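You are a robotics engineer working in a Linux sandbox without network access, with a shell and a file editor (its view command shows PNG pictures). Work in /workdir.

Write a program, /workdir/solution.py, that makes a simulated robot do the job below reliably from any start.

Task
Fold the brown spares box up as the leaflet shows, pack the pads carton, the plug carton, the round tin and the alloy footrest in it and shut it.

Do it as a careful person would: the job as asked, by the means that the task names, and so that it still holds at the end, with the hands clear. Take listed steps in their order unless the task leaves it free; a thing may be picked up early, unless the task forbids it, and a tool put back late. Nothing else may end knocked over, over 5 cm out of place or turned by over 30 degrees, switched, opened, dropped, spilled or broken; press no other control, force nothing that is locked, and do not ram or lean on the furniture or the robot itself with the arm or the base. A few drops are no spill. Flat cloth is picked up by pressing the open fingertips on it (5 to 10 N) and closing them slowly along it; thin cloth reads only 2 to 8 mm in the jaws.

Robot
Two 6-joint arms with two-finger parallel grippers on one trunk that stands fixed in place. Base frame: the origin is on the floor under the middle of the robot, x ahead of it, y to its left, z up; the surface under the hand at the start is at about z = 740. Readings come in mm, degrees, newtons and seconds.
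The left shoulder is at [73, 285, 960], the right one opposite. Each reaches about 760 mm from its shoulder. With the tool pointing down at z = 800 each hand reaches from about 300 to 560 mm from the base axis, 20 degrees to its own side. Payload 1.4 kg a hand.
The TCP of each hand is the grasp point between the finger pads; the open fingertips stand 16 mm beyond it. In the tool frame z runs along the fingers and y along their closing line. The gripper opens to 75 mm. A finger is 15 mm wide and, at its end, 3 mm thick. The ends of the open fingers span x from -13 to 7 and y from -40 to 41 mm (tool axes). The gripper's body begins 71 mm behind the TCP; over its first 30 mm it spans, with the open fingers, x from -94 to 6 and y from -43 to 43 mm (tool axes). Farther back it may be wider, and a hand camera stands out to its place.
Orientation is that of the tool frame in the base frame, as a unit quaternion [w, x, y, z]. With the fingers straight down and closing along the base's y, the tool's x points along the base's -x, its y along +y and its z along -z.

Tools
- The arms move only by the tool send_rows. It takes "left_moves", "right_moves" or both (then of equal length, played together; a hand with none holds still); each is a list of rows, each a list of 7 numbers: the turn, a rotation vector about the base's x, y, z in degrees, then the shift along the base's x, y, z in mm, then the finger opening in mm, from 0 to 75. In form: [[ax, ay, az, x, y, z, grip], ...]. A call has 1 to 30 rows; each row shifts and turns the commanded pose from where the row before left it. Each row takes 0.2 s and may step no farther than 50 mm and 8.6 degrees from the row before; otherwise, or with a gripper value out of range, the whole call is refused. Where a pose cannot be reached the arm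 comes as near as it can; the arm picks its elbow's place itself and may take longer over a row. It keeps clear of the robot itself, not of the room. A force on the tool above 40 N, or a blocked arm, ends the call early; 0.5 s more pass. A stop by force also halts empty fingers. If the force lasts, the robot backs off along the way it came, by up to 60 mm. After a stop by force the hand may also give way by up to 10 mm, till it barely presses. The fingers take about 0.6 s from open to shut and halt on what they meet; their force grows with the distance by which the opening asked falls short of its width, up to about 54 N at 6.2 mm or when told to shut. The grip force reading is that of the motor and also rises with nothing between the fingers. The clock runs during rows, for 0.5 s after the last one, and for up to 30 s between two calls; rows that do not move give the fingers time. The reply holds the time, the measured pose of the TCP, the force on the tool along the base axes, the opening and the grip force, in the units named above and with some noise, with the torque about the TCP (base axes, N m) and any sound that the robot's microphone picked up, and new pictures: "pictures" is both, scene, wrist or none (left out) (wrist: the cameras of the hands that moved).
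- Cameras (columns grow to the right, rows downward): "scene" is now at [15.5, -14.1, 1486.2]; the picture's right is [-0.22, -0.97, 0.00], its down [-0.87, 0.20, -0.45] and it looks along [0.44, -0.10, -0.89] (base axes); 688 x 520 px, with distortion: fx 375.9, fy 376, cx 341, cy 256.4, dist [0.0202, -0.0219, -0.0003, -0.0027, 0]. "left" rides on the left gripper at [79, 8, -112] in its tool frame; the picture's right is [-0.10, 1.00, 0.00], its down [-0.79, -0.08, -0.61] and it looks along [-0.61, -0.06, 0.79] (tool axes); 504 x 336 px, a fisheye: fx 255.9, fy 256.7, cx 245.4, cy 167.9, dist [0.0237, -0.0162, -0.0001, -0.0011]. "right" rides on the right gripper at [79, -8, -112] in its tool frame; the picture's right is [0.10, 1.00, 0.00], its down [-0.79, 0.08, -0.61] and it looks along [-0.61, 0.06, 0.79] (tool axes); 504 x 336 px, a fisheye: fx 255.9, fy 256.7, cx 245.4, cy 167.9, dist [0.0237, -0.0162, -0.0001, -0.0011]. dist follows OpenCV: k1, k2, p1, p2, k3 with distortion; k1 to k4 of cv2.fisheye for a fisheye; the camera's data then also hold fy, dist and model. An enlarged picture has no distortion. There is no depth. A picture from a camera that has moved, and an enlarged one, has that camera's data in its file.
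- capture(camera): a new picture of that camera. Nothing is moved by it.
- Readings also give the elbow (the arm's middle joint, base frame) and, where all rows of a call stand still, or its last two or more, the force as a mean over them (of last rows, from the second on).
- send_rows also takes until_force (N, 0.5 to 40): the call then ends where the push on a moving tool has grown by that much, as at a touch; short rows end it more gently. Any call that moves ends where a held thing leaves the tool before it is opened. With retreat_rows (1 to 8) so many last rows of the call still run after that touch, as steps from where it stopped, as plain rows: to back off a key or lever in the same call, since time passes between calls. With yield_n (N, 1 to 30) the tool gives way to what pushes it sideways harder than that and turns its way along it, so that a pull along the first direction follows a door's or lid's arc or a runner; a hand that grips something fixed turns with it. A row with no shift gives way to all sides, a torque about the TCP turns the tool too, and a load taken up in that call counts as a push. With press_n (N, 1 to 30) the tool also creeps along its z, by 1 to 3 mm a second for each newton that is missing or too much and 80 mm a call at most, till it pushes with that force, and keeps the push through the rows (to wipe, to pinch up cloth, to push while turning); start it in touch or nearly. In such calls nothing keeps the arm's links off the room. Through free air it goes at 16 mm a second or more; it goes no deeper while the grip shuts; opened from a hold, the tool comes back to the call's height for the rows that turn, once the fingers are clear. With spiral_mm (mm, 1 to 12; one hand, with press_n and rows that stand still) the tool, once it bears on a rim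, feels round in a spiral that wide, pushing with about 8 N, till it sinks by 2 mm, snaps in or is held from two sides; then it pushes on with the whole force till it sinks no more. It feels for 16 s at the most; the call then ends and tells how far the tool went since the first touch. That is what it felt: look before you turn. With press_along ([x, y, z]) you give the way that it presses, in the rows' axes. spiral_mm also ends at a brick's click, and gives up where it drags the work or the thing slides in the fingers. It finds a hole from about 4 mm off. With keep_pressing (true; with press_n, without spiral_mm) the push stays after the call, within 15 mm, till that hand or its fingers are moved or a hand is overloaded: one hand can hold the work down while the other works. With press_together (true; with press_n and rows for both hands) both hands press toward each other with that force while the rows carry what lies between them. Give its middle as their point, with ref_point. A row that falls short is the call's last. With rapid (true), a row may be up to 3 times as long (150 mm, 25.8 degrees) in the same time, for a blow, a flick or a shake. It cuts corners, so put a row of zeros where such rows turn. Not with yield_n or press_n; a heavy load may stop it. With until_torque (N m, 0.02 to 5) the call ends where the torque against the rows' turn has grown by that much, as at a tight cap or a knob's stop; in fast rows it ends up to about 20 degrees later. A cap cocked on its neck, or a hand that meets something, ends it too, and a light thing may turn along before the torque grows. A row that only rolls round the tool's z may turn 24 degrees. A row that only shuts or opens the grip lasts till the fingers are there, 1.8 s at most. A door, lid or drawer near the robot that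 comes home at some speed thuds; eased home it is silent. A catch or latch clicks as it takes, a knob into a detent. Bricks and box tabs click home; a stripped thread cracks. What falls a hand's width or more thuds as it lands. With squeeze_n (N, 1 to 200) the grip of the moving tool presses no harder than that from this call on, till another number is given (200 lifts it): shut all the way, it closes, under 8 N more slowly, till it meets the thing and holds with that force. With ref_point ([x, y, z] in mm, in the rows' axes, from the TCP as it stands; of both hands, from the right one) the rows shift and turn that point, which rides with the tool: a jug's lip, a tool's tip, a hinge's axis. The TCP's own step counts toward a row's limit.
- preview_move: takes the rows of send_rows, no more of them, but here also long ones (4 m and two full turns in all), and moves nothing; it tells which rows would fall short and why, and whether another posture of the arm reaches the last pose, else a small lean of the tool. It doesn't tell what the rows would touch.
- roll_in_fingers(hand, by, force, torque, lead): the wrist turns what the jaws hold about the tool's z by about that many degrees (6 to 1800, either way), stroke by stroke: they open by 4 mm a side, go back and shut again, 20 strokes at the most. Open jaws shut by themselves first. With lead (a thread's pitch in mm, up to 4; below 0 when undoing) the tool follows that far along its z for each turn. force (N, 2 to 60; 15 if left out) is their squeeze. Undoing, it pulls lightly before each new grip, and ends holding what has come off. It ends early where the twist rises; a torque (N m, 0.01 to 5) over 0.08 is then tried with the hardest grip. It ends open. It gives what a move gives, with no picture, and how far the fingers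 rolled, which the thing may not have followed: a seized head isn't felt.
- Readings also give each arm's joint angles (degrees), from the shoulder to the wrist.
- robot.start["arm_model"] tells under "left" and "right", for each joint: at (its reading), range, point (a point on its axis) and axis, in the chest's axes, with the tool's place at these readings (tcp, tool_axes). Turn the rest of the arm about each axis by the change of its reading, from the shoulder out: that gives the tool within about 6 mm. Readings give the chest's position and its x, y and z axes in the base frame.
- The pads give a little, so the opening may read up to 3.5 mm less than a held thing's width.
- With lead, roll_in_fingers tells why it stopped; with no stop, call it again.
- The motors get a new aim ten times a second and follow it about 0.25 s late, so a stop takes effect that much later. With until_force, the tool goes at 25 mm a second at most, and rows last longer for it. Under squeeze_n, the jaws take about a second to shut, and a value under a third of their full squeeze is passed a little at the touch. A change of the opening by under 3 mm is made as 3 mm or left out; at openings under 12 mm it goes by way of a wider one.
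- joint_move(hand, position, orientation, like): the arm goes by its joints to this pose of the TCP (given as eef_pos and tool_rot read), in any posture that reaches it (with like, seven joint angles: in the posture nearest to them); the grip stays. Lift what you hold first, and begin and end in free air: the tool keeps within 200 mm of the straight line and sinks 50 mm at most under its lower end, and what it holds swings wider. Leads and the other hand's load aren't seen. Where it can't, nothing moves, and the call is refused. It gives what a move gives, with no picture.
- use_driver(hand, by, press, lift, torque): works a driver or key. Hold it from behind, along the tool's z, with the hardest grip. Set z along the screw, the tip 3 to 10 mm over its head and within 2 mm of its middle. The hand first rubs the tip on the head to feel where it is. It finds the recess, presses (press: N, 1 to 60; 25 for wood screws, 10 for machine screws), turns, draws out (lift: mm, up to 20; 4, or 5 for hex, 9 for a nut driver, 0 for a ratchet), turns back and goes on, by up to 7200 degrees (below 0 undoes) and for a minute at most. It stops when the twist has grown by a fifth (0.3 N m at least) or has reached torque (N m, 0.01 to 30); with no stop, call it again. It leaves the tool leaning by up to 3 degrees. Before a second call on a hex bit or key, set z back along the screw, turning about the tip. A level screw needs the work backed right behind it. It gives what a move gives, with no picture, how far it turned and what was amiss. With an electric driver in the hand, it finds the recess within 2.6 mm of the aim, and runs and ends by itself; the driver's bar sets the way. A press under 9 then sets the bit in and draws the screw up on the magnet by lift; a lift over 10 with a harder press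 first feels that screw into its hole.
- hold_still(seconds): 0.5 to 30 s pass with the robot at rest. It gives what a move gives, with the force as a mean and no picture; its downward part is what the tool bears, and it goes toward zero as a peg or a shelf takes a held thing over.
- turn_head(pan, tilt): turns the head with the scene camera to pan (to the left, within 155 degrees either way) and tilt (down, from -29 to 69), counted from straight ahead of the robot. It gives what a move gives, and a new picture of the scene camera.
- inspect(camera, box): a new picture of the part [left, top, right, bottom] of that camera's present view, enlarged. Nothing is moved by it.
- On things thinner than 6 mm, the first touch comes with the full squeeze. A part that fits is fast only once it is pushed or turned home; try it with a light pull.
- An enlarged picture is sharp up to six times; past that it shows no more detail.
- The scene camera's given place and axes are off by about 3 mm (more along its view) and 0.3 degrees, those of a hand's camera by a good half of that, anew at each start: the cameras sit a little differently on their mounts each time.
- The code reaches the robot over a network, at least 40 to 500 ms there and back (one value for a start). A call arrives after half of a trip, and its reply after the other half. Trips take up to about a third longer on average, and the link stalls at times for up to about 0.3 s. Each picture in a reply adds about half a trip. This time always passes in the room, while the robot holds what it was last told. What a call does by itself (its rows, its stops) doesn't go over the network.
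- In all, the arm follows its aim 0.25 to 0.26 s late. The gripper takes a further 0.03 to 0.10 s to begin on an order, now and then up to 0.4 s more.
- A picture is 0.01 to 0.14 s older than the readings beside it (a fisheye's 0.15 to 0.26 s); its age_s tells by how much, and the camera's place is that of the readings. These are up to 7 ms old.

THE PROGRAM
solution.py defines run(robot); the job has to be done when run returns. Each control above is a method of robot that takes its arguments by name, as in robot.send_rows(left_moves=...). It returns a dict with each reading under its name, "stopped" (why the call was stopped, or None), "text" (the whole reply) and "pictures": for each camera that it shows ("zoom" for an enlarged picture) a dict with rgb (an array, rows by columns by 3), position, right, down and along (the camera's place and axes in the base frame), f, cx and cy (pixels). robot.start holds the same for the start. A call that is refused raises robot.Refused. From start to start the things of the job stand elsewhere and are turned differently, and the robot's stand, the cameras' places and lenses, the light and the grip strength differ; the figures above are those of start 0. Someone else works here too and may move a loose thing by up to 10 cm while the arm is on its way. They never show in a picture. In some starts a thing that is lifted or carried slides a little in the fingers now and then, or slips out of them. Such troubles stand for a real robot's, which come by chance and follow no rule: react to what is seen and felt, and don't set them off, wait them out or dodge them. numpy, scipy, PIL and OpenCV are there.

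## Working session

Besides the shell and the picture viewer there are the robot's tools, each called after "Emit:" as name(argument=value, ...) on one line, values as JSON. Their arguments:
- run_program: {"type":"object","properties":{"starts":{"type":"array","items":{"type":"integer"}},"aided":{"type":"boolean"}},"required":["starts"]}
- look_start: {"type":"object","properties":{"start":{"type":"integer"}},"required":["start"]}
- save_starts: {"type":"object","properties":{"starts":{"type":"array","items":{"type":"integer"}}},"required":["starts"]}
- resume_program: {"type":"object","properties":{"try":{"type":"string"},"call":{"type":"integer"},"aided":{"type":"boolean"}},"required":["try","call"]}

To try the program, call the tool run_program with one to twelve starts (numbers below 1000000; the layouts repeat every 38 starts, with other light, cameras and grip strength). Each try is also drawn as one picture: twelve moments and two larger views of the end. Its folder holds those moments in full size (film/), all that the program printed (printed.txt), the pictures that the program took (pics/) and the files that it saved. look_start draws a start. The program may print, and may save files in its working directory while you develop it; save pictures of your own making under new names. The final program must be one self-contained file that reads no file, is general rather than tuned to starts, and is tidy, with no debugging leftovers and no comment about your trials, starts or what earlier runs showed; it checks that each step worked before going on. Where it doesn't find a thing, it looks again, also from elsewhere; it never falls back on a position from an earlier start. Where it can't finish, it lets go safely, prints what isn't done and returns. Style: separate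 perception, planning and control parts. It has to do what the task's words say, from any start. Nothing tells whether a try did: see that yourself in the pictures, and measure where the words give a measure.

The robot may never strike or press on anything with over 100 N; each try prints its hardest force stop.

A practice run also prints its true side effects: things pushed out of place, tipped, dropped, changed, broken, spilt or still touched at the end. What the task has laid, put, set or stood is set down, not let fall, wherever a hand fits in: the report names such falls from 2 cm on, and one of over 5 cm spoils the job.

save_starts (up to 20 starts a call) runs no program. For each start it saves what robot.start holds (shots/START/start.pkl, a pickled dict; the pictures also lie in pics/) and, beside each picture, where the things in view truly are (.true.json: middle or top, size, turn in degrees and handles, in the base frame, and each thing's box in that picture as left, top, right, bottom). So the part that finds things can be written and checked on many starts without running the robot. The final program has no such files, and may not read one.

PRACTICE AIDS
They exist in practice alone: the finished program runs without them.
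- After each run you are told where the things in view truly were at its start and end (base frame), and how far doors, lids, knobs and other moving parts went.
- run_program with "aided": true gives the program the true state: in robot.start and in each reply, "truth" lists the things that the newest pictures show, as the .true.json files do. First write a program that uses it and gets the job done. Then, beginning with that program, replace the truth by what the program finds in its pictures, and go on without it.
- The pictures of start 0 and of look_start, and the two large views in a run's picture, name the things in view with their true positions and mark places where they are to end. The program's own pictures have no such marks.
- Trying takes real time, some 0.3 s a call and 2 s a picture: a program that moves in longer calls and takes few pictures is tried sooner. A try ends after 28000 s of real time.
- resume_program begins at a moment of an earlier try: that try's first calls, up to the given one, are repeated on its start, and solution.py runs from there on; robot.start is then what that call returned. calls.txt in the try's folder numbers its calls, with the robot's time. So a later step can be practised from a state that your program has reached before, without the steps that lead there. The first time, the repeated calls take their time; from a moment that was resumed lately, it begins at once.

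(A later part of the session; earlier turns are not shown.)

```bash
cd /workdir && cat lib/d_control.py lib/e_eyes.py
```

```text
# ======================================================================
# Control: the two arms
# ======================================================================

STIFFNESS = vec(80, 80, 80, 22, 15, 15)
FRICTION_LAG = vec(0.33, 1.1, 0.8, 0.7, 0.55, 0.55)
WRIST_DELAY = vec(0, 0, 0, 0.17, 0.16, 0.13)
LINK_FLEX = 0.11
MOST_GIVE = 12.0
ROW_TIME = 0.2
TIP = vec(1.5, 0, 16)
STAND = (((-44, 0, -60), 232, 930), ((84, 0, -122), 194, 893))


class Failure(Exception):
    """A step cannot be done or did not work."""


class PoseError:
    """Learns how the true tool pose differs from the one read: joint offsets, sag, play, and the seat of base and hand."""

    SPREADS = np.r_[[1.5] * 6, 0.01, 0.08, 0.12, 0.25, 0.4, 0.2, [0.05] * 6, [2.5] * 3, [0.25] * 3, [6.0] * 3,
                    0.4, 0.6, 0.3]
    TYPICAL = np.r_[[0.0] * 6, 0, 0.03, 0.1, 0.35, 0.4, 0, -0.14, -0.03, 0, 0, -0.13, -0.1, [0.0] * 9, 0, -1.1, 0]
    MASSES = ((1, 1, vec(0, 0, 132), 1.5), (2, 2, vec(122, 0, 55), 1.0), (3, 3, vec(50, 0, 20), 0.5),
              (4, 4, vec(0, 0, -40), 0.4), (5, 4, vec(80, 0, -50), 0.7))

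    def __init__(self, kin):
        self.kin = kin
        self.mean, self.cov = self.TYPICAL.copy(), np.diag(self.SPREADS ** 2)

    def gravity(self, q):
        motions, torques = self.kin.links(q), np.zeros(6)
        for link, origin, offset, mass in self.MASSES:
            centre = apply(motions[link], self.kin.points[origin] + offset)
            for j in range(link + 1):
                axis, arm = motions[j][:3, :3] @ self.kin.axes[j], centre - apply(motions[j], self.kin.points[j])
                torques[j] += (axis[1] * arm[0] - axis[0] * arm[1]) * 9.81e-3 * mass
        return torques

    def basis(self, q, heading):
        jac, tool = self.kin.jacobian(q), self.kin.forward(q)
        swing = np.radians(np.cross(np.eye(3), tool[:3, 3] - self.kin.base)).T
        return np.c_[jac, jac * self.gravity(q), jac * heading, np.kron(np.eye(2), tool[:3, :3]),
                     np.block([[np.eye(3), swing], [np.zeros((3, 3)), np.eye(3)]])]

    def true_pose(self, q, heading):
        """The joints' share of the error is applied exactly, the seats' share to first order."""
        m = self.mean
        tool = self.kin.forward(q + m[:6] + m[6:12] * self.gravity(q) + m[12:18] * heading)
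        return frame(pos=m[24:27]) @ about(self.kin.base, m[27:30], 1.0) @ tool @ frame(turn(m[21:24]), m[18:21])

    def spreads(self, q):
        basis = self.basis(q, np.zeros(6))
        variance = np.diag(basis @ self.cov @ basis.T)
        return np.sqrt(variance[:3].max()) + 1.0, np.sqrt(variance[3:].max()) + 0.3

    def learn(self, q, heading, seen, cov, centre, doubt):
        """seen: the tool's pose as a picture of the box gives it; doubt: covariance of the box's x, y and yaw.
        Returns the box's share of the miss, and the doubt that is left."""
        expected, size = self.true_pose(q, heading), len(self.mean)
        miss = np.r_[seen[:3, 3] - expected[:3, 3], rotvec(seen[:3, :3] @ expected[:3, :3].T)]
        swing = np.r_[np.radians(np.cross(Z, seen[:3, 3] - centre)), Z]
        basis = np.c_[self.basis(q, heading), -np.eye(6)[:, :2], -swing]
        prior = block_diag(self.cov, doubt)
        noise = cov + np.diag([0.6 ** 2] * 3 + [0.12 ** 2] * 3)
        gain = prior @ basis.T @ np.linalg.inv(basis @ prior @ basis.T + noise)
        step, left = gain @ miss, prior - gain @ basis @ prior
        self.mean, self.cov, self.miss = self.mean + step[:size], left[:size, :size], miss
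        return step[size:], left[size:, size:]


def read_pose(reply, name):
    w, x, y, z = reply[name + "_tool_rot"]
    return frame(Rotation.from_quat([x, y, z, w]).as_matrix(), reply[name + "_eef_pos"])


class Arm:
    """One arm's state: what it was told (aim), what it is meant to reach (goal) and where it truly is (pose)."""

    def __init__(self, name, start):
        self.name, self.side = name, 1 if name == "left" else -1
        self.kin = Kinematics(start["arm_model"][name], vec(*start["chest position"]))
        self.error = PoseError(self.kin)
        self.mount = inverse(read_pose(start, name)) @ View(start["pictures"][name]).given
        self.heading, self.trim = np.zeros((2, 6))
        self.q = self.kin.solve(read_pose(start, name))[0]
        self.read(start)
        self.grip = float(np.clip(self.opening, 0, 75))
        self.forget_aim()

    def read(self, reply):
        q = self.kin.solve(read_pose(reply, self.name))[0]
        self.heading = np.clip(self.heading + (q - self.q) / 0.4, -1, 1)
        self.q, self.opening = q, reply[self.name + "_opening"]
        self.force, self.squeeze = vec(*reply[self.name + "_ft_force"]), reply[self.name + "_finger_force"]
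        if self.name + "_joint angles" in reply:
            self.posture = list(reply[self.name + "_joint angles"])

    def forget_aim(self):
        """After a stop the robot holds the pose that it has reached."""
        self.aim, self.goal_q, self.goal = self.kin.forward(self.q), self.q, self.pose
        self.lead, self.push = np.zeros((2, 6))

    @property
    def pose(self):
        return self.error.true_pose(self.q, self.heading)

    def point(self, at):
        """Where a point of the tool truly is, with the links bent by the present push."""
        return apply(self.error.true_pose(self.q - LINK_FLEX * self.give(self.q, self.push), self.heading), at)

    def joints_for(self, pose):
        """The readings at which the tool truly has this pose."""
        wanted = pose
        for _ in range(3):
            q, margin = self.kin.solve(wanted)
            wanted = pose @ inverse(self.error.true_pose(q, np.zeros(6))) @ self.kin.forward(q)
        return self.kin.solve(wanted)

    def margin(self, pose):
        """Above 0 if the arm reaches the pose without meeting a joint's limit or the robot's stand."""
        q, margin = self.joints_for(pose)
        for point, front, top in STAND:
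            x, _, z = apply(self.kin.forward(q), point)
            margin = min(margin, max(x - front, z - top) / 2)
        return margin

    def hulls(self, pose, opening):
        """Hand and arm as convex point sets, with the tool at this pose."""
        return [apply(pose, part) for part in hand_parts(opening)] + arm_parts(self.kin, self.kin.solve(pose)[0])

    def give(self, q, push):
        """By how many degrees the joints yield while the tool exerts this force (N) and torque (N m)."""
        jac = self.kin.jacobian(q)
        give = np.degrees((np.degrees(jac[:3].T @ push[:3]) / 1000 + jac[3:].T @ push[3:]) / STIFFNESS)
        return give / max(1.0, np.abs(give).max() / MOST_GIVE)

    def shortfall(self, play=2.0):
        """By how far the fingertips fall short of their goal, and the further push that would make up for it."""
        short = apply(self.goal, TIP) - self.point(TIP)
        lever = self.goal[:3, :3] @ TIP
        jac = self.kin.jacobian(self.q)
        swing = np.degrees(jac[:3]) + np.cross(jac[3:].T, lever).T
        force = np.linalg.solve(swing / STIFFNESS @ swing.T / 1000, short - np.clip(short, -play, play))
        return np.linalg.norm(short), np.r_[force, np.cross(lever, force) / 1000]

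    def sample(self, steps, speed):
        """Joint angles, opening and push for each row along straight legs between the waypoints."""
        samples, pose, grip, push = [], self.goal, self.grip, self.push
        for step in steps:
            shift, angle = distance(pose, step.pose)
            target = grip if step.grip is None else step.grip
            count = int(np.ceil(max(shift / (ROW_TIME * speed), angle / min(6.0, 0.06 * speed), abs(target - grip) / 25,
                                    np.linalg.norm((step.push - push)[:3]) / 4, step.wait / ROW_TIME, 0.5) - 1e-6))
            for share in np.arange(1, count + 1) / count:
                q, margin = self.joints_for(blend(pose, step.pose, share))
                if margin < -1:
                    raise Failure("the %s arm cannot reach %s" % (self.name, np.round(step.pose[:3, 3])))
                samples.append((q, grip + (target - grip) * share, push + (step.push - push) * share))
            pose, grip, push = step.pose, target, step.push
        return samples

    def swing(self, poses, grip, speed):
        """Samples that go from pose to pose by the joints."""
        samples, q = [], self.goal_q
        for pose in poses:
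            target, margin = self.joints_for(pose)
            if margin < -1:
                raise Failure("the %s arm cannot reach %s" % (self.name, np.round(pose[:3, 3])))
            shift, angle = distance(self.kin.forward(q), self.kin.forward(target))
            count = int(max(shift / (ROW_TIME * speed), angle / 7, np.abs(target - q).max() / 7)) + 1
            samples += [(q + (target - q) * share, grip, np.zeros(6)) for share in np.arange(1, count + 1) / count]
            q = target
        return samples

    def rows(self, samples):
        """The samples as rows, led ahead by the friction's lag, the wrist's delay and the yield under the push."""
        rows, samples = [], samples + samples[-1:]
        for n, (q, self.grip, self.push) in enumerate(samples):
            rate = (samples[min(n + 1, len(samples) - 1)][0] - self.goal_q) / (2 * ROW_TIME)
            self.lead = np.clip(self.lead + (q - self.goal_q) / 0.15, -1, 1)
            self.goal_q = q
            command = q + FRICTION_LAG * self.lead + WRIST_DELAY * rate + self.trim
            command += (1 + LINK_FLEX) * self.give(q, self.push)
            aim = self.kin.forward(np.clip(command, *self.kin.limits.T))
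            row = np.r_[rotvec(aim[:3, :3] @ self.aim[:3, :3].T), aim[:3, 3] - self.aim[:3, 3]]
            row /= max(1.0, np.linalg.norm(row[:3]) / 8.55, np.linalg.norm(row[3:]) / 49.5)
            self.aim = frame(turn(row[:3]) @ self.aim[:3, :3], self.aim[:3, 3] + row[3:])
            rows.append([*map(float, row), float(np.clip(self.grip, 0, 75))])
        self.goal = self.error.true_pose(self.goal_q, np.zeros(6))
        return rows


class Step:
    """A waypoint: true tool pose, finger opening (None: unchanged), the force that the tool's point at pushes with
    (or force and torque about the TCP), and the least time for the leg."""

    def __init__(self, pose, grip=None, push=(0, 0, 0), at=(0, 0, 16), wait=0.0):
        self.pose, self.grip, self.wait = pose, grip, wait
        self.push = push if len(push) == 6 else np.r_[push, np.cross(pose[:3, :3] @ at, push) / 1000]


class Rig:
    """Sends paths to the robot and keeps both arms' state."""

    def __init__(self, robot):
        self.robot = robot
        self.left, self.right = Arm("left", robot.start), Arm("right", robot.start)
        self.arms = (self.left, self.right)
        self.reply, self.heard = robot.start, ""

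    def other(self, arm):
        return self.right if arm is self.left else self.left

    def take(self, reply):
        self.reply = reply
        self.heard += "".join(line for line in reply.get("text", "").splitlines() if line.startswith("heard"))
        for arm in self.arms:
            if arm.name + "_eef_pos" in reply:
                arm.read(reply)
        return reply

    def move(self, arm, *steps, **options):
        return self.move_both({arm: steps}, **options)

    def move_both(self, paths, speed=150.0, free=False, **options):
        """Follow the waypoints at speed mm a second; free: they end in free air, where the miss trims the joints.
        Returns why the robot stopped early, or None."""
        return self.play({arm: arm.sample([s if isinstance(s, Step) else Step(s) for s in steps], speed)
                          for arm, steps in paths.items()}, free, **options)

    def insist(self, arm, step, **options):
        """Card that shifts in the jaws stops a call: go on to the waypoint all the same."""
        for _ in range(3):
            stop = self.move(arm, step, **options)
            if "left the tool" not in (stop or ""):
                return stop
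        return None

    def follow(self, arm, steps, speed=80.0, within=5.5, most=8.0):
        """Go from waypoint to waypoint against a load that is not well known: push on by what the arm falls short."""
        extra = np.zeros(6)
        for step in steps:
            for _ in range(2):
                stop = self.insist(arm, Step(step.pose, step.grip, step.push + extra, wait=step.wait), speed=speed)
                tell(self, "  follow %s" % extra[:3].round(), arm, self.ref)  # dev
                if stop:
                    return stop
                short, push = arm.shortfall()
                extra = 0.8 * extra + 0.8 * push
                extra /= max(1.0, np.linalg.norm(extra[:3]) / most)
                if short < within:
                    break
            if short > 3 * within:
                return "blocked"
        return None

    ref = None  # dev

    def play(self, plans, free=False, **options):
        length = max(len(samples) for samples in plans.values())
        for part in np.array_split(np.arange(length), int(np.ceil(length / 29))):
            moves = {arm.name + "_moves": arm.rows([samples[min(n, len(samples) - 1)] for n in part])
                     for arm, samples in plans.items()}
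            reply = self.take(self.robot.send_rows(**moves, **options))
            if reply["stopped"]:
                for arm in self.arms:
                    arm.forget_aim()
                return reply["stopped"]
            if "out of reach" in reply["text"]:
                log("OUT OF REACH", [v for k, v in reply.items() if "out of reach" in k])  # dev
                return self.hold_measured(plans)
        for arm in plans if free else ():
            arm.trim = np.clip(arm.trim + 0.3 * np.clip(arm.goal_q - arm.q, -0.8, 0.8), -1.0, 1.0)
        return None

    def hold_measured(self, arms, rise=15.0):
        """After a call that fell short the aim is not known: set it anew a little above the present pose."""
        for arm in arms:
            pose = frame(pos=Z * rise) @ arm.kin.forward(arm.q)
            x, y, z, w = Rotation.from_matrix(pose[:3, :3]).as_quat()
            try:
                self.take(self.robot.joint_move(hand=arm.name, position=pose[:3, 3].tolist(), orientation=[w, x, y, z],
                                                like=arm.posture))
            except self.robot.Refused as refusal:
                log("REFUSED", refusal)  # dev
                pose = arm.kin.forward(arm.q)
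            arm.forget_aim()
            arm.aim = pose
        return "out of reach"


# ======================================================================
# Looking: the cameras, tied to one world frame
# ======================================================================

DOWN = np.diag([-1.0, 1.0, -1.0])


class Eyes:
    """Takes pictures. The world frame is the scene camera's, levelled on the flat blank."""

    def __init__(self, rig):
        self.rig, self.robot = rig, rig.robot
        self.level, self.box, self.doubt = np.eye(4), None, np.zeros((3, 3))
        self.overview = View(rig.robot.start["pictures"]["scene"])

    def scene(self, reply=None):
        reply = reply or self.robot.capture(camera="scene")
        TRUTH.update(truth_of(reply))  # dev
        self.overview = View(reply["pictures"]["scene"])
        self.overview.pose = self.level @ self.overview.given
        return self.overview

    def zoom(self, points, margin=8):
        """An enlarged scene picture that holds the points."""
        self.overview.pose = self.level @ self.overview.given
        pixels = self.overview.project(points)
        low = np.maximum(pixels.min(0) - margin, 0)
        high = np.minimum(pixels.max(0) + margin, self.overview.size - 1)
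        view = View(self.robot.inspect(camera="scene", box=[int(v) for v in (*low, *high)])["pictures"]["zoom"])
        view.pose = self.level @ view.given
        return view

    def wrist(self, arm):
        reply = self.robot.capture(camera=arm.name)
        TRUTH.update(truth_of(reply))  # dev
        view = View(reply["pictures"][arm.name])
        view.pose = arm.pose @ arm.mount
        return view

    def robot_hulls(self, viewer=None):
        """Convex point sets that cover both arms, without the camera that is looking."""
        hulls = []
        for arm in self.rig.arms:
            parts = hand_parts(arm.opening)
            hulls += [apply(arm.pose, part) for part in (parts[:3] if arm is viewer else parts)]
            if arm is not viewer:
                hulls += arm_parts(arm.kin, arm.q)
        return hulls

    def blocker(self, viewer=None, margin=4.0):
        hulls = self.robot_hulls(viewer)
        fixed = None if viewer is None else (viewer.pose @ viewer.mount)[:3, 3]

        def blocked(points, eye):
            if fixed is not None:
                points, eye = points + fixed - eye, fixed
            return hidden_by(hulls, points, eye, margin) | (points[:, 0] < PLATE_SHADOW)
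        return blocked

    def level_on(self, box):
        """Take the flat blank as the measure of the bench's height and tilt. Returns whether it is seen clearly."""
        view = self.zoom(box_points(box))
        fit = Fit(view, box, dict(x=10, y=10, yaw=3, z=5, roll=0.3, pitch=0.3), blocked=self.blocker()).run(18)
        if fit.support < 0.7:
            return False
        eye, centre = view.pose[:3, 3], fit.box.pose[:3, 3]
        x, y, _ = centre + (centre - eye) * (TABLE_Z - centre[2]) / (centre[2] - eye[2])
        flat = Box(x, y, fit.box["yaw"])
        self.level = flat.pose @ inverse(fit.box.pose) @ self.level
        self.box, self.overview.pose = flat, self.level @ self.overview.given
        return True

    def touched(self, shift=14.0, angle=3.0):
        """The box may have slid by about this much."""
        self.doubt = np.diag(np.maximum(np.diag(self.doubt), vec(shift, shift, angle) ** 2))

    def doubtful(self, folds):
        """These ranges of folds, and a wide one for every other crease that has been worked."""
        box = self.box
        return {n: folds.get(n, (max(0, box[n] - 24), box[n] + 20)) for n in PANELS if n in folds or box[n] > 5}

    def scan_folds(self, view, folds, blocked):
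        """Scan the creases whose angles are in doubt. Returns the Box, and the spreads of its worked creases."""
        box = self.box
        for name, (low, high) in folds.items():
            box = box.changed(**{name: Fit(view, box, blocked=blocked).scan(name, np.arange(low, high + 1, 2.0))})
        return box, {name: 2.0 for name in PANELS if abs(box[name]) > 1 or name in folds}

    def fit_wrist(self, arm, view, folds):
        box, blocked, pivot = self.box, self.blocker(arm), arm.pose[:3, 3]
        shift, angle = arm.error.spreads(arm.q)
        reach = min(30.0, 8 + 1.2 * shift + 6 * angle)
        slide, swing = self.doubt[0, 0] ** 0.5, self.doubt[2, 2] ** 0.5
        spreads = (2 * np.hypot(shift, slide), 2 * np.hypot(angle, swing))
        skip = [n for name in folds for n in carried(name)]
        view.pose = arm.pose @ arm.mount
        if slide > 3:
            view.pose = inverse(Fit(view, box, blocked=blocked, skip=skip).locate(3 * slide, 3 * swing)) @ view.pose
        if folds:
            view.pose, reach = Fit(view, box, {}, spreads, blocked, pivot, skip).run(reach).camera, 4.0
        return Fit(view, *self.scan_folds(view, folds, blocked), spreads, blocked, pivot).run(reach)

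    def look(self, arm, **folds):
        """From one wrist picture, update the box and the arm's pose error. folds: for the creases that have just been
        worked, the least and greatest likely angle. Returns whether the picture served."""
        view, box = self.wrist(arm), self.box
        for ranges in (folds, self.doubtful(folds)):
            self.fit = fit = self.fit_wrist(arm, view, ranges)
            if fit.support >= 0.7 and fit.count >= 40:
                break
            log("   weak look %.2f n %d" % (fit.support, fit.count))  # dev
        else:
            return False
        step, self.doubt = arm.error.learn(arm.q, arm.heading, fit.camera @ inverse(arm.mount), fit.cov[-6:, -6:],
                                           box.pose[:3, 3], self.doubt)
        self.box = fit.box.changed(x=box["x"] + step[0], y=box["y"] + step[1], yaw=box["yaw"] + step[2])
        arm.goal = arm.error.true_pose(arm.goal_q, np.zeros(6))
        return True

    def review(self, **folds):
        """Find the box anew with the head's camera, wherever it has got to. Returns whether it is as the model says."""
        overview = self.scene()
        for swing, step in ((60, 3.0), (4, 1.0)):
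            self.box, _ = find_box(overview, self.box, self.box["yaw"] + np.arange(-swing, swing + 0.1, step))
        view, blocked, free = self.zoom(box_points(self.box), 20), self.blocker(), dict(x=8, y=8, yaw=3)
        self.box = Fit(view, self.box, free, blocked=blocked, skip=[n for name in folds for n in carried(name)]).run(16).box
        box, bent = self.scan_folds(view, folds, blocked)
        self.fit = Fit(view, box, dict(free, **bent), blocked=blocked).run(8)
        self.box, self.doubt = self.fit.box, np.diag([2.5 ** 2, 2.5 ** 2, 0.8 ** 2])
        return self.fit.support > 0.6

    def find(self, view, kind, x_range, y_range, others):
        """The thing of that kind within the area and clear of the other things, or None."""
        def allowed(xs, ys):
            return np.all([xs > -np.inf] + [np.hypot(xs - o.place[0], ys - o.place[1]) > 25 for o in others], axis=0)
        thing, score = find_thing(view, kind, x_range, y_range, allowed)
        log("   find", kind.name, "%.2f" % score, thing.place[:2].round(), round(thing.yaw))  # dev
        return Thing(kind, *thing.place[:2], thing.yaw, CARD * self.box.holds(thing.place)) if score > 0.37 else None

    def spot(self, arm, thing, others, reach=125):
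        """Look for a thing with the wrist camera, round the place where it should be."""
        x, y, _ = thing.place
        seen = self.find(self.wrist(arm), thing.kind, (x - reach, x + reach), (y - reach, y + reach), others)
        return seen and seen.turned(thing.yaw + (0 if thing.kind.round else wrap(2 * (seen.yaw - thing.yaw)) / 2))


def box_points(box, names=PANELS):
    frames = box.frames()
    return np.concatenate([apply(frames[n], np.c_[PANELS[n].outline, np.zeros(len(PANELS[n].outline))]) for n in names])
```

```bash
cd /workdir && cat lib/f_plan.py lib/g_hands.py
```

```text
# ======================================================================
# Planning: hand poses and paths, worked out from the box as it is seen
# ======================================================================

def hand(yaw, lean, tip, at=TIP):
    """A tool pose with its point at on tip; lean: the direction that the fingers point to, and how far from down."""
    rot = turn(vec(sind(lean[0]), -cosd(lean[0]), 0), lean[1]) @ turn(Z, yaw) @ DOWN
    return frame(rot, vec(*tip) - rot @ at)


def raised(pose, height):
    return frame(pos=Z * height) @ pose


def drawn_back(pose, length):
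    return pose @ frame(pos=-Z * length)


def free_way(arm, target, grip, obstacles, speed):
    """Samples that take the arm to the target clear of the obstacles, over the top where need be."""
    def room(q):
        hulls = arm.hulls(arm.error.true_pose(q, np.zeros(6)), max(grip, arm.grip))
        return min(clearance(hulls, obstacles, 25.0), min(hull[:, 2].min() for hull in hulls[:5]) - TABLE_Z)

    needed = min(room(arm.goal_q), room(arm.joints_for(target)[0]), 25.0) - 3
    best = None
    for height in (0, 120, 190, 260, 330):
        lifted = [raised(pose, TABLE_Z + height - pose[2, 3]) for pose in (arm.goal, target)
                  if pose[2, 3] < TABLE_Z + height - 10]
        samples = arm.swing([pose for pose in lifted if arm.margin(pose) > 0] + [target], grip, speed)
        least = min(room(q) for q, _, _ in samples)
        if least >= needed:
            return samples
        if best is None or least > best[0]:
            best = least, samples
    if best[0] <= 0 < needed:
        raise Failure("the %s arm finds no free way" % arm.name)
    return best[1]


def crease_moment(angle, length):
    """What a crease of this length resists with (N mm) when first bent to this angle."""
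    return length / 167 * min(13.0 * angle, 250.0)


class Straddle:
    """The jaws across a crease whose inner panel lies on the bench: u runs outward from the crease, z up from the
    bench, and lean tips the hand inward. The hand camera is on the side that camera (a world direction) names, and
    tilt tips the hand to that side."""

    def __init__(self, box, name, along, camera, tilt=0.0):
        panel = PANELS[name]
        side = np.cross(Z, panel.outward)
        place = frame(np.c_[panel.outward, side, Z], panel.hinge * (1, 1, 0) + np.abs(side) * along)
        self.frame = box.frames()[panel.parent] @ place
        self.depth = {"inner": 50.9, "top": 57.6}.get(name, panel.depth)
        self.axis, self.length = -self.frame[:3, 1], np.linalg.norm(panel.outline[0] - panel.outline[-1])
        self.sense = np.sign(self.frame[:3, 1] @ camera)
        self.rot = turn(Z, -90 * self.sense) @ DOWN @ turn(Y, -tilt)
        self.tip = TIP + X * 4.5 * (tilt > 0)

    def pose(self, lean, u, z, at):
        rot = turn(Y, -lean) @ self.rot
        return self.frame @ frame(rot, vec(u, 0, z) - rot @ at)

    def heel(self, opening):
        """The inner fingertip's outer corner, in the tool frame."""
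        return self.tip - Y * self.sense * (opening / 2 + 3)

    def standing(self, lean, inset, opening, press=0.0, height=CARD, grip=None, wait=0.0, both=False, inward=0.0):
        """The inner fingertip on the inner panel, its heel inset from the crease; both: the press is shared."""
        heel, push = self.heel(opening), -Z * press - self.frame[:3, 0] * inward
        return Step(self.pose(lean, -inset, height, heel), grip, push, self.tip if both else heel, wait)

    def span(self, lean, inset, start):
        """The opening while the outer pad carries the panel's edge along from the angle start."""
        rise = min(self.depth * sind(start) + inset * sind(lean), 0.9 * self.depth)
        return np.sqrt(self.depth ** 2 - rise ** 2) + inset * cosd(lean) - 3

    def greatest_lean(self, arm, wanted, obstacles):
        for lean in range(20, wanted + 1, 2):
            poses = [self.standing(lean, *place).pose for place in ((18, 45), (6, 3))]
            if min(map(arm.margin, poses)) < 3 or clearance(arm.hulls(poses[1], 3), obstacles, 3.0) < 3:
                return lean - 2
        return wanted


def ear_grip(box, name, angle, sense, tilt):
    """The jaws on an ear's top edge; sense 1 has the hand camera beyond the ear's free end, -1 over its crease."""
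    panel = PANELS[name]
    down, outward = -PANELS[panel.parent].outward, panel.outward
    rot = np.c_[outward * sense, np.cross(down, outward * sense), down] @ turn(Y, -tilt)
    place, rest = (box.changed(**{panel.parent: side, name: angle}).frames()[name]
                   for side in (84, np.interp(angle, (0, 60), (box[panel.parent], 82))))
    rot, spot = place[:3, :3] @ rot, apply(rest, -down * 123 + outward * 120 + Z * CARD / 2)
    torque = place[:3, :3] @ panel.axis * crease_moment(angle, 48) / 1000
    return Step(frame(rot, spot - rot @ TIP), None, np.r_[0, 0, 0, torque])


def ear_fold(box, name):
    """The open jaws come down astride the side behind its back ear, sweep the ear round and shut on both."""
    jaw = Straddle(box, PANELS[name].parent, 0, Y, 20)
    wall = 32 * cosd(box[PANELS[name].parent])

    def step(y, u, z, opening, sweep=0.0):
        pose = frame(pos=box.pose[:3, 1] * y) @ jaw.pose(0, wall + u, z, jaw.tip)
        return Step(pose, opening, -box.pose[:3, 1] * sweep)
    return (step(116, -7, 80, 44), step(116, -7, 31, 44), step(85, -7, 31, 44, 1), step(62, -7, 31, 44, 2),
            step(52, -4, 31, 26, 1), step(52, -1, 31, 0))


FRONT_GRIP = -45.0
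PALM = vec(-90, 0, -71)


def front_path(box):
    """Four lists of waypoints: the fingers go under the front strip; they raise the wall; the outer finger backs the
    wall while the inner one rolls the strip over the ears and down; the jaws shut on the double wall."""
    jaw = Straddle(box, "front", FRONT_GRIP, -X)

    def step(u, z, lean, opening, inward, down):
        pose = jaw.pose(lean, u, z, jaw.heel(max(opening, 9 * (u < 0)) - 3))
        return Step(pose, opening, -jaw.frame[:3, 0] * inward - Z * down, jaw.heel(opening), 0.4)

    def on_inner(front, top, inner, reach):
        place = box.changed(front=front, top=top, inner=inner).frames()["inner"]
        return apply(inverse(jaw.frame) @ place, PANELS["inner"].hinge * Y - Y * reach)[::2]
    bend = box["inner"] + 8
    # the inner fingertip's place; lean and opening; the push inward and down
    enter = (125, 70, -48, 0, 0, 0), (125, 14, -48, 0, 0, 0), (95, 7, -48, 0, 0, 0), (72, 6, -48, 0, 0, 0)
    rise = ((62, 8, -48, 0, 3, -1), (57, 18, -48, 0, 3, -3), (50, 32, -48, 0, 3, -3), (39, 45, -48, 0, 3, -2),
            (28, 53, -48, 0, 3, 0), (*on_inner(62, 3, bend, 12), -48, 0, 3, 0))
    roll = ((*on_inner(68, 4, bend + 2, 24), -50, 36, 3, 1), (*on_inner(82, 7, bend + 10, 26), -42, 38, 4, 3),
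            (*on_inner(90, 15, 70, 28), -32, 36, 4, 6), (*on_inner(90, 28, 72, 30), -20, 36, 2.5, 9),
            (*on_inner(90, 40, 75, 32), -8, 36, 1, 13), (*on_inner(90, 52, 78, 34), -2, 33, 0, 15),
            (*on_inner(90, 62, 78, 36), 0, 29, 0, 15))
    shut = (-21, 26, 0, 20, 0, 13), (-11, 22, 0, 9, 0, 8)
    if box["top"] + box["inner"] > 92:
        # the strip is already bent to a hook: the outer finger raises the wall while the inner one passes over it
        enter = (40, 130, -48, 66, 0, 0), (10, 78, -48, 66, 0, 0)
        rise = [(36 * cosd(front) - 42, 36 * sind(front) + 50, -48, 66, 5, 0) for front in (55, 70, 88)]
        roll = roll[3:]
    return [[step(*row) for row in rows] for rows in (enter, rise, roll, shut)]


def hem_press(box, tip, rise, press, grip=None):
    """The jaws, their tip left in its place on the double wall, tipped along the wall till the palm is at this height."""
    reach = PALM - TIP
    level = np.degrees(np.arcsin((TABLE_Z + rise - tip[2]) / np.linalg.norm(reach)))
    rot = Straddle(box, "front", 0, -X, level - np.degrees(np.arctan(reach[2] / reach[0]))).pose(0, 0, 0, TIP)[:3, :3]
    return Step(frame(rot, tip - rot @ TIP), grip, -Z * press, PALM, 0.4)


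def flap_grip(box, back, lid):
    """The jaws on the faces of the lid's flap."""
    jaw, place = Straddle(box, "back", 0, -X, 18), box.changed(back=back, lid=lid).frames()["flap"]
    u, _, z = apply(inverse(jaw.frame) @ place, PANELS["flap"].hinge + Y * 22)
    return jaw.pose(back + lid + box["flap"] - 90, u, z, TIP)


def lid_touch(box, back, lid, reach, lean, push=1.2):
    """The shut fingertips on the outside of the lid, reach from its crease, or of the flap if the lid ends before."""
    jaw, name = Straddle(box, "back", 0, -X), "lid" if reach < PANELS["lid"].depth else "flap"
    place = box.changed(back=back, lid=lid, flap=box["flap"] + 8).frames()[name]
    u, _, z = apply(inverse(jaw.frame) @ place, (PANELS["lid"].hinge + Y * reach) * Y)
    return Step(jaw.pose(lean, u, z, jaw.heel(0)), 0, place[:3, 2] * push)


WORK_EDGE = -250.0
PACKING = {"pads carton": (-3, 32), "plug carton": (52, 2), "round tin": (-3, -42), "alloy footrest": (-55, 2)}
HOVER = 60.0


def out_of_the_way(arm, thing, bench, reach=470.0):
    """Whether the thing lies on the bench beside the folding work, where the hand takes it from above."""
    low, high = thing.hull().min(0), thing.hull().max(0)
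    return (high[1] < WORK_EDGE and low[1] > bench[1] + 18 and low[0] > bench[0] + 18 and thing.place[0] > 255
            and np.linalg.norm((thing.place - arm.kin.base)[:2]) < reach)


def parking_places(arm, thing, bench, others):
    """Places out of the way, filled from the near side, that leave the jaws room round this thing and the others."""
    places = [Thing(thing.kind, x, y, yaw) for x in np.arange(280, 570, 12.0) for y in np.arange(-280, -440, -12.0)
              for yaw in range(0, 360, 30)]
    places.sort(key=lambda p: p.place[0] + abs(p.place[1] + 304) + 30 * abs(cosd(p.yaw)) + abs(wrap(p.yaw - thing.yaw)) / 9)
    free = []
    for beside, reach in ((26, 470), (17, 505)):
        for place in places:
            if len(free) < 150 and out_of_the_way(arm, place, bench, reach) and min(
                    clearance([place.hull(beside)], [other.hull() for other in others], 1.0),
                    clearance([place.hull()], [other.hull(beside) for other in others], 1.0)) > 0.5:
                free.append(place)
    return free


def packing_places(box, kind):
    """The thing's place in the box, lying either way round, and then places a little off it."""
    x, y = PACKING[kind.name]
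    return [Thing(kind, *apply(box.pose, (x + dx, y + dy, 0))[:2], box["yaw"] + yaw, CARD)
            for dx, dy in ((0, 0), (4, 0), (-4, 0), (0, -6), (8, -3), (-8, -3)) for yaw in (90, 270)]


def grasps(thing, steepest):
    """Ways to take the thing, the plainest first: the thing as the jaws face it, and the tool's pose in its frame."""
    length, width, _ = thing.kind.size
    options = []
    for yaw in range(0, 360, 15 if thing.kind.round else 180):
        for lean in (0, 12, -12, 24, -24, 36, -36, 46, -46):
            for tilt in (0,) if width > 30 else (0, 12, -12, 22, -22):
                for shift in (0,) if thing.kind.round else (0, length / 4, -length / 4):
                    rot = turn(X, tilt) @ turn(Y, lean) @ DOWN
                    grasp = frame(rot, vec(shift, 0, 13 + 0.2 * abs(tilt)) - rot @ (TIP - 8 * Z))
                    cost = abs(lean) + 3 * abs(tilt) + abs(shift)
                    options.append((cost + abs(wrap(thing.yaw + yaw - 45)) / 25, thing.turned(thing.yaw + yaw), grasp))
    return [option[1:] for option in sorted(options, key=lambda option: option[0]) if option[0] < steepest]


def hand_fits(arm, pose, opening, obstacles, room):
    """Whether the hand can come down to this pose along its fingers."""
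    if min(arm.margin(pose), arm.margin(drawn_back(pose, HOVER))) < 2:
        return False
    hulls = arm.hulls(pose, opening)
    return (min(hull[:, 2].min() for hull in hulls[2:]) > TABLE_Z + 12 and clearance(hulls[:2], obstacles, room) >= room
            and clearance(hulls[2:], obstacles, 8.0) >= 8)


def carry_way(arm, grasp, thing, target, obstacles):
    """Tool poses that carry the thing level and as low as is clear to over the target, or None."""
    swing = wrap(target.yaw - thing.yaw)
    for height in (32, 74):
        for angle in (swing, swing - 360 * np.sign(swing)):
            stops = [Thing(thing.kind, *(thing.place + (target.place - thing.place) * share)[:2], thing.yaw + angle * share, height)
                     for share in np.linspace(0, 1, 9)]
            if all(arm.margin(stop.pose @ grasp) > 1 for stop in stops) and all(
                    clearance([stop.hull()] + arm.hulls(stop.pose @ grasp, 50)[2:], obstacles, 8.0) >= 8 for stop in stops):
                return [stop.pose @ grasp for stop in stops]
    return None


def plan_transfer(arm, thing, targets, obstacles, steepest):
    """The thing as the jaws face it, the grasp, the opening to come down with and the target; None if there is no way."""
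    width = thing.kind.size[1]
    standing = [hull for hull in obstacles if hull[:, 2].max() > TABLE_Z + 6]
    for faced, grasp in grasps(thing, steepest):
        for opening in (width + 22, width + 13):
            if hand_fits(arm, faced.pose @ grasp, opening, standing, 2.0):
                for target in targets:
                    if (hand_fits(arm, target.pose @ grasp, width + 9, standing, 0.5)
                            and clearance([target.hull()], standing, 2.0) >= 2 and carry_way(arm, grasp, faced, target, standing)):
                        return faced, grasp, opening, target
                break
    return None


def rake_pose(arm, thing, obstacles):
    """The shut fingers hooked over the far edge of a thing that lies too far off to be taken, and the way to draw it."""
    out = unit((thing.place - arm.kin.base) * (1, 1, 0))
    across = thing.pose[:3, 1] * np.sign(thing.pose[:3, 1] @ out)
    way = across if across @ out > 0.7 and not thing.kind.round else out
    tip = thing.place + way * (((thing.hull() - thing.place) @ way).max() + 11) + Z * 11
    azimuth = np.degrees(np.arctan2(out[1], out[0]))
    for lean in (25, 35, 42, 48, 53):
        for yaw in (90, -90):
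            pose = hand(azimuth + yaw, (azimuth, lean), tip)
            if hand_fits(arm, pose, 0, obstacles, 2.0):
                return pose, -way
    raise Failure("the %s lies where the hand cannot take it" % thing.kind.name)


# ======================================================================
# The job: moving about, looking and shifting the box
# ======================================================================

PARK = {"left": frame(DOWN, (250, 520, 1000)), "right": frame(DOWN, (250, -480, 1000))}
SURVEY = {"left": ((-20, (0, 15), (20, 120, 110)), (-80, (-90, 30), (-20, 20, 80)),
                   (30, (0, 10), (-40, 200, 80)), (-90, (0, 25), (-120, 60, 70))),
          "right": ((90, (90, 35), (0, -60, 80)), (40, (40, 20), (-30, -80, 110)),
                    (90, (0, 30), (-120, 0, 70)), (0, (60, 25), (-40, -140, 80)))}


class Worker:
    """The robot at the bench: what all steps of the job share."""

    def __init__(self, robot):
        self.rig = Rig(robot)
        self.eyes = Eyes(self.rig)
        self.left, self.right = self.rig.arms
        self.holder, self.bench, self.leaflet, self.things, self.done = None, None, [], {}, set()

    @property
    def box(self):
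        return self.eyes.box

    def expect(self, **folds):
        self.eyes.box = self.box.changed(**folds)

    def others(self, name):
        return [thing for key, thing in self.things.items() if key != name]

    def obstacles(self, arm, without=None):
        other = self.rig.other(arm)
        return (other.hulls(other.pose, other.opening) + self.leaflet + [thing.hull() for thing in self.others(without)]
                + (self.box.slabs() if self.box else []))

    def travel(self, arm, pose, grip=None, speed=200.0):
        samples = free_way(arm, pose, arm.grip if grip is None else grip, self.obstacles(arm), speed)
        if self.rig.play({arm: samples}, free=True):
            raise Failure("the %s arm was stopped on its way" % arm.name)

    def park(self, *arms):
        for arm in arms or self.rig.arms:
            if distance(arm.goal, PARK[arm.name])[0] > 30:
                self.travel(arm, PARK[arm.name])

    def review(self, **folds):
        """Take the hands out of the view and find the box anew. Returns whether it is as it should be."""
        self.park()
        good = self.eyes.review(**folds)
        seen(self.eyes, None, good, folds)  # dev
        return good

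    def look(self, arm, **folds):
        """Look at the box from where the hand is; if it isn't where it should be, find it and look again."""
        self.eyes.touched(5.0, 1.5)
        good = self.eyes.look(arm, **folds)
        seen(self.eyes, arm, good, folds)  # dev
        if good or self.holder:
            return
        stance, grip = inverse(self.box.pose) @ arm.goal, arm.grip
        if not (self.review(**folds) or self.review(**self.eyes.doubtful(folds))):
            raise Failure("the box is not seen clearly")
        if arm.margin(self.box.pose @ stance) > 0:
            self.travel(arm, self.box.pose @ stance, grip)
            good = self.eyes.look(arm, **folds)
            seen(self.eyes, arm, good, folds)  # dev

    def take_stock(self):
        """Find the flat blank, the bench's edges and the leaflet."""
        self.rig.move_both({arm: [PARK[arm.name]] for arm in self.rig.arms}, speed=220)
        for pan, tilt in ((12, 62), (-10, 62), (35, 58)):
            view = self.eyes.scene(self.rig.take(self.rig.robot.turn_head(pan=pan, tilt=tilt)))
            box, share = find_box(view, Box(400, 100, 0), np.arange(-180, 180, 2.0))
            if share > 0.4 and self.eyes.level_on(box):
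                self.bench, self.leaflet = find_bench(view), find_leaflet(view)
                log("bench", self.bench, "leaflet", self.leaflet and self.leaflet[0][:2, :2].round().tolist())  # dev
                return
        raise Failure("the flat blank is not to be seen")

    def survey(self, arm, views=4):
        """Learn the arm's pose error from several views of the blank."""
        for yaw, lean, tip in SURVEY[arm.name][:views]:
            spot = self.box.pose[:3, 3] + tip
            poses = [hand(yaw, lean, spot + share * (vec(370, 150 * arm.side, spot[2]) - spot)) for share in (0, 0.25, 0.5, 0.7)]
            for pose in [pose for pose in poses if arm.margin(pose) > 2][:1]:
                self.travel(arm, pose)
                good = self.eyes.look(arm)
                seen(self.eyes, arm, good)  # dev
                if not good:
                    self.review()

    def drag(self, spots, goal):
        """Slide the box to the goal under the open fingertips of one hand, or of both, which can turn it.
        spots: for each hand the places on the box where it may stand."""
        stands, shifts = {}, {}
        for arm, places in spots.items():
            options = [(hand(yaw, (yaw, lean), apply(self.box.pose, spot) + Z * lean / 10), apply(goal.pose, spot) - apply(self.box.pose, spot))
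                       for spot in places for lean in (0, 10, 20, 30)[2 * len(spots) - 2:] for yaw in (-60 * arm.side, -35 * arm.side)]
            stands[arm], shifts[arm] = max(options, key=lambda option: min(
                8, *(arm.margin(frame(pos=option[1] * share + Z * height) @ option[0]) for share in (0, 1) for height in (0, 75))))
            self.travel(arm, raised(stands[arm], 75), 75)
        self.rig.move_both({arm: [raised(pose, 8)] for arm, pose in stands.items()}, speed=120)
        self.rig.move_both({arm: [raised(pose, 2), Step(pose, push=-Z * 11, wait=0.8)] for arm, pose in stands.items()}, speed=50)
        first, rest = {arm: arm.point(TIP) for arm in spots}, dict(shifts)
        for _ in range(3):
            paths = {}
            for arm in spots:
                push = 11 * (0.5 * rest[arm] / max(3.0, np.linalg.norm(rest[arm])) - Z)
                before, stands[arm] = stands[arm], frame(pos=rest[arm]) @ stands[arm]
                paths[arm] = [Step(before, push=push), Step(stands[arm], push=push), Step(stands[arm], push=push, wait=0.4)]
            self.rig.move_both(paths, speed=80)
            rest = {arm: (shifts[arm] - arm.point(TIP) + first[arm]) * (1, 1, 0) for arm in spots}
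            tell(self.rig, " drag %s" % np.round(list(rest.values())).tolist())  # dev
            if all(rest[arm] @ unit(shifts[arm]) < 5 for arm in spots):
                break
        ends = {arm: frame(pos=(arm.point(TIP) - apply(pose, TIP)) * (1, 1, 0)) @ pose for arm, pose in stands.items()}
        self.rig.move_both({arm: [Step(end, push=-Z * 8), end, raised(end, 8), raised(end, 75)] for arm, end in ends.items()},
                           speed=120, free=True)
        tell(self.rig, "dragged")  # dev
        x, y, _ = goal.pose[:3, 3] - np.mean(list(rest.values()), axis=0)
        self.eyes.box = goal.changed(x=x, y=y)
        self.eyes.touched(angle=3.0 + len(spots))
        self.look(next(iter(spots)))

    def bring(self, x, y, within=12.0, yaw=None, room=12.0):
        """Shift the box to this place, or as near to it as leaves room to the leaflet; if a yaw is given, turn it to that."""
        for _ in range(8):
            box = self.box
            swing = 0 if yaw is None or abs(y - box["y"]) > 110 else wrap(yaw - box["yaw"])
            goal = box.changed(x=x, y=y, yaw=box["yaw"] + np.clip(swing, -24, 24) * (abs(swing) > 5))
            while clearance(goal.slabs(), self.leaflet, room) < room:
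                goal = goal.changed(x=goal["x"] - 3)
            across = (0, 55, -55, 115, -115) if box["near"] < 20 > box["far"] else (0,)
            if abs(swing) > 5:
                ahead = 110 * (box["front"] > 45)
                self.drag({self.left: [vec(dx, ahead + 115, CARD) for dx in across],
                           self.right: [vec(dx, ahead - 100, CARD) for dx in across]}, goal)
            elif distance(box.pose, goal.pose)[0] > within or clearance(box.slabs(), self.leaflet, room) < room - 8:
                arm = self.left if y + box["y"] > 0 or box["near_back"] > 45 else self.right
                self.park(self.rig.other(arm))
                self.drag({arm: [vec(dx - 10, 215 if box["near_back"] > 45 else 20 * arm.side, CARD) for dx in across[:3]]}, goal)
            else:
                return

    def bear(self, arm, steps, press, along=-Z, **options):
        """Follow the steps while the robot keeps the tool bearing down with press; its aim drifts by that."""
        return self.rig.move(arm, *steps, press_n=float(press), press_along=along.tolist(), **options)

    def hold(self, arm, pose, press):
        """Set the shut fingertips down on the card and keep it pressed to the bench."""
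        self.travel(arm, raised(pose, 25), 0)
        self.rig.move(arm, raised(pose, 8), speed=80)
        self.bear(arm, [Step(pose, push=-Z * force, wait=0.6) for force in (3, press - 8, press - 8)], press,
                  speed=40, keep_pressing=True)
        self.holder = arm
        tell(self.rig, "hold", arm, self.box.pose)  # dev

    def lift_off(self, arm, height=70.0):
        self.rig.hold_measured([arm], 10)
        self.rig.move(arm, raised(arm.pose, height))
        self.holder = None if arm is self.holder else self.holder
```

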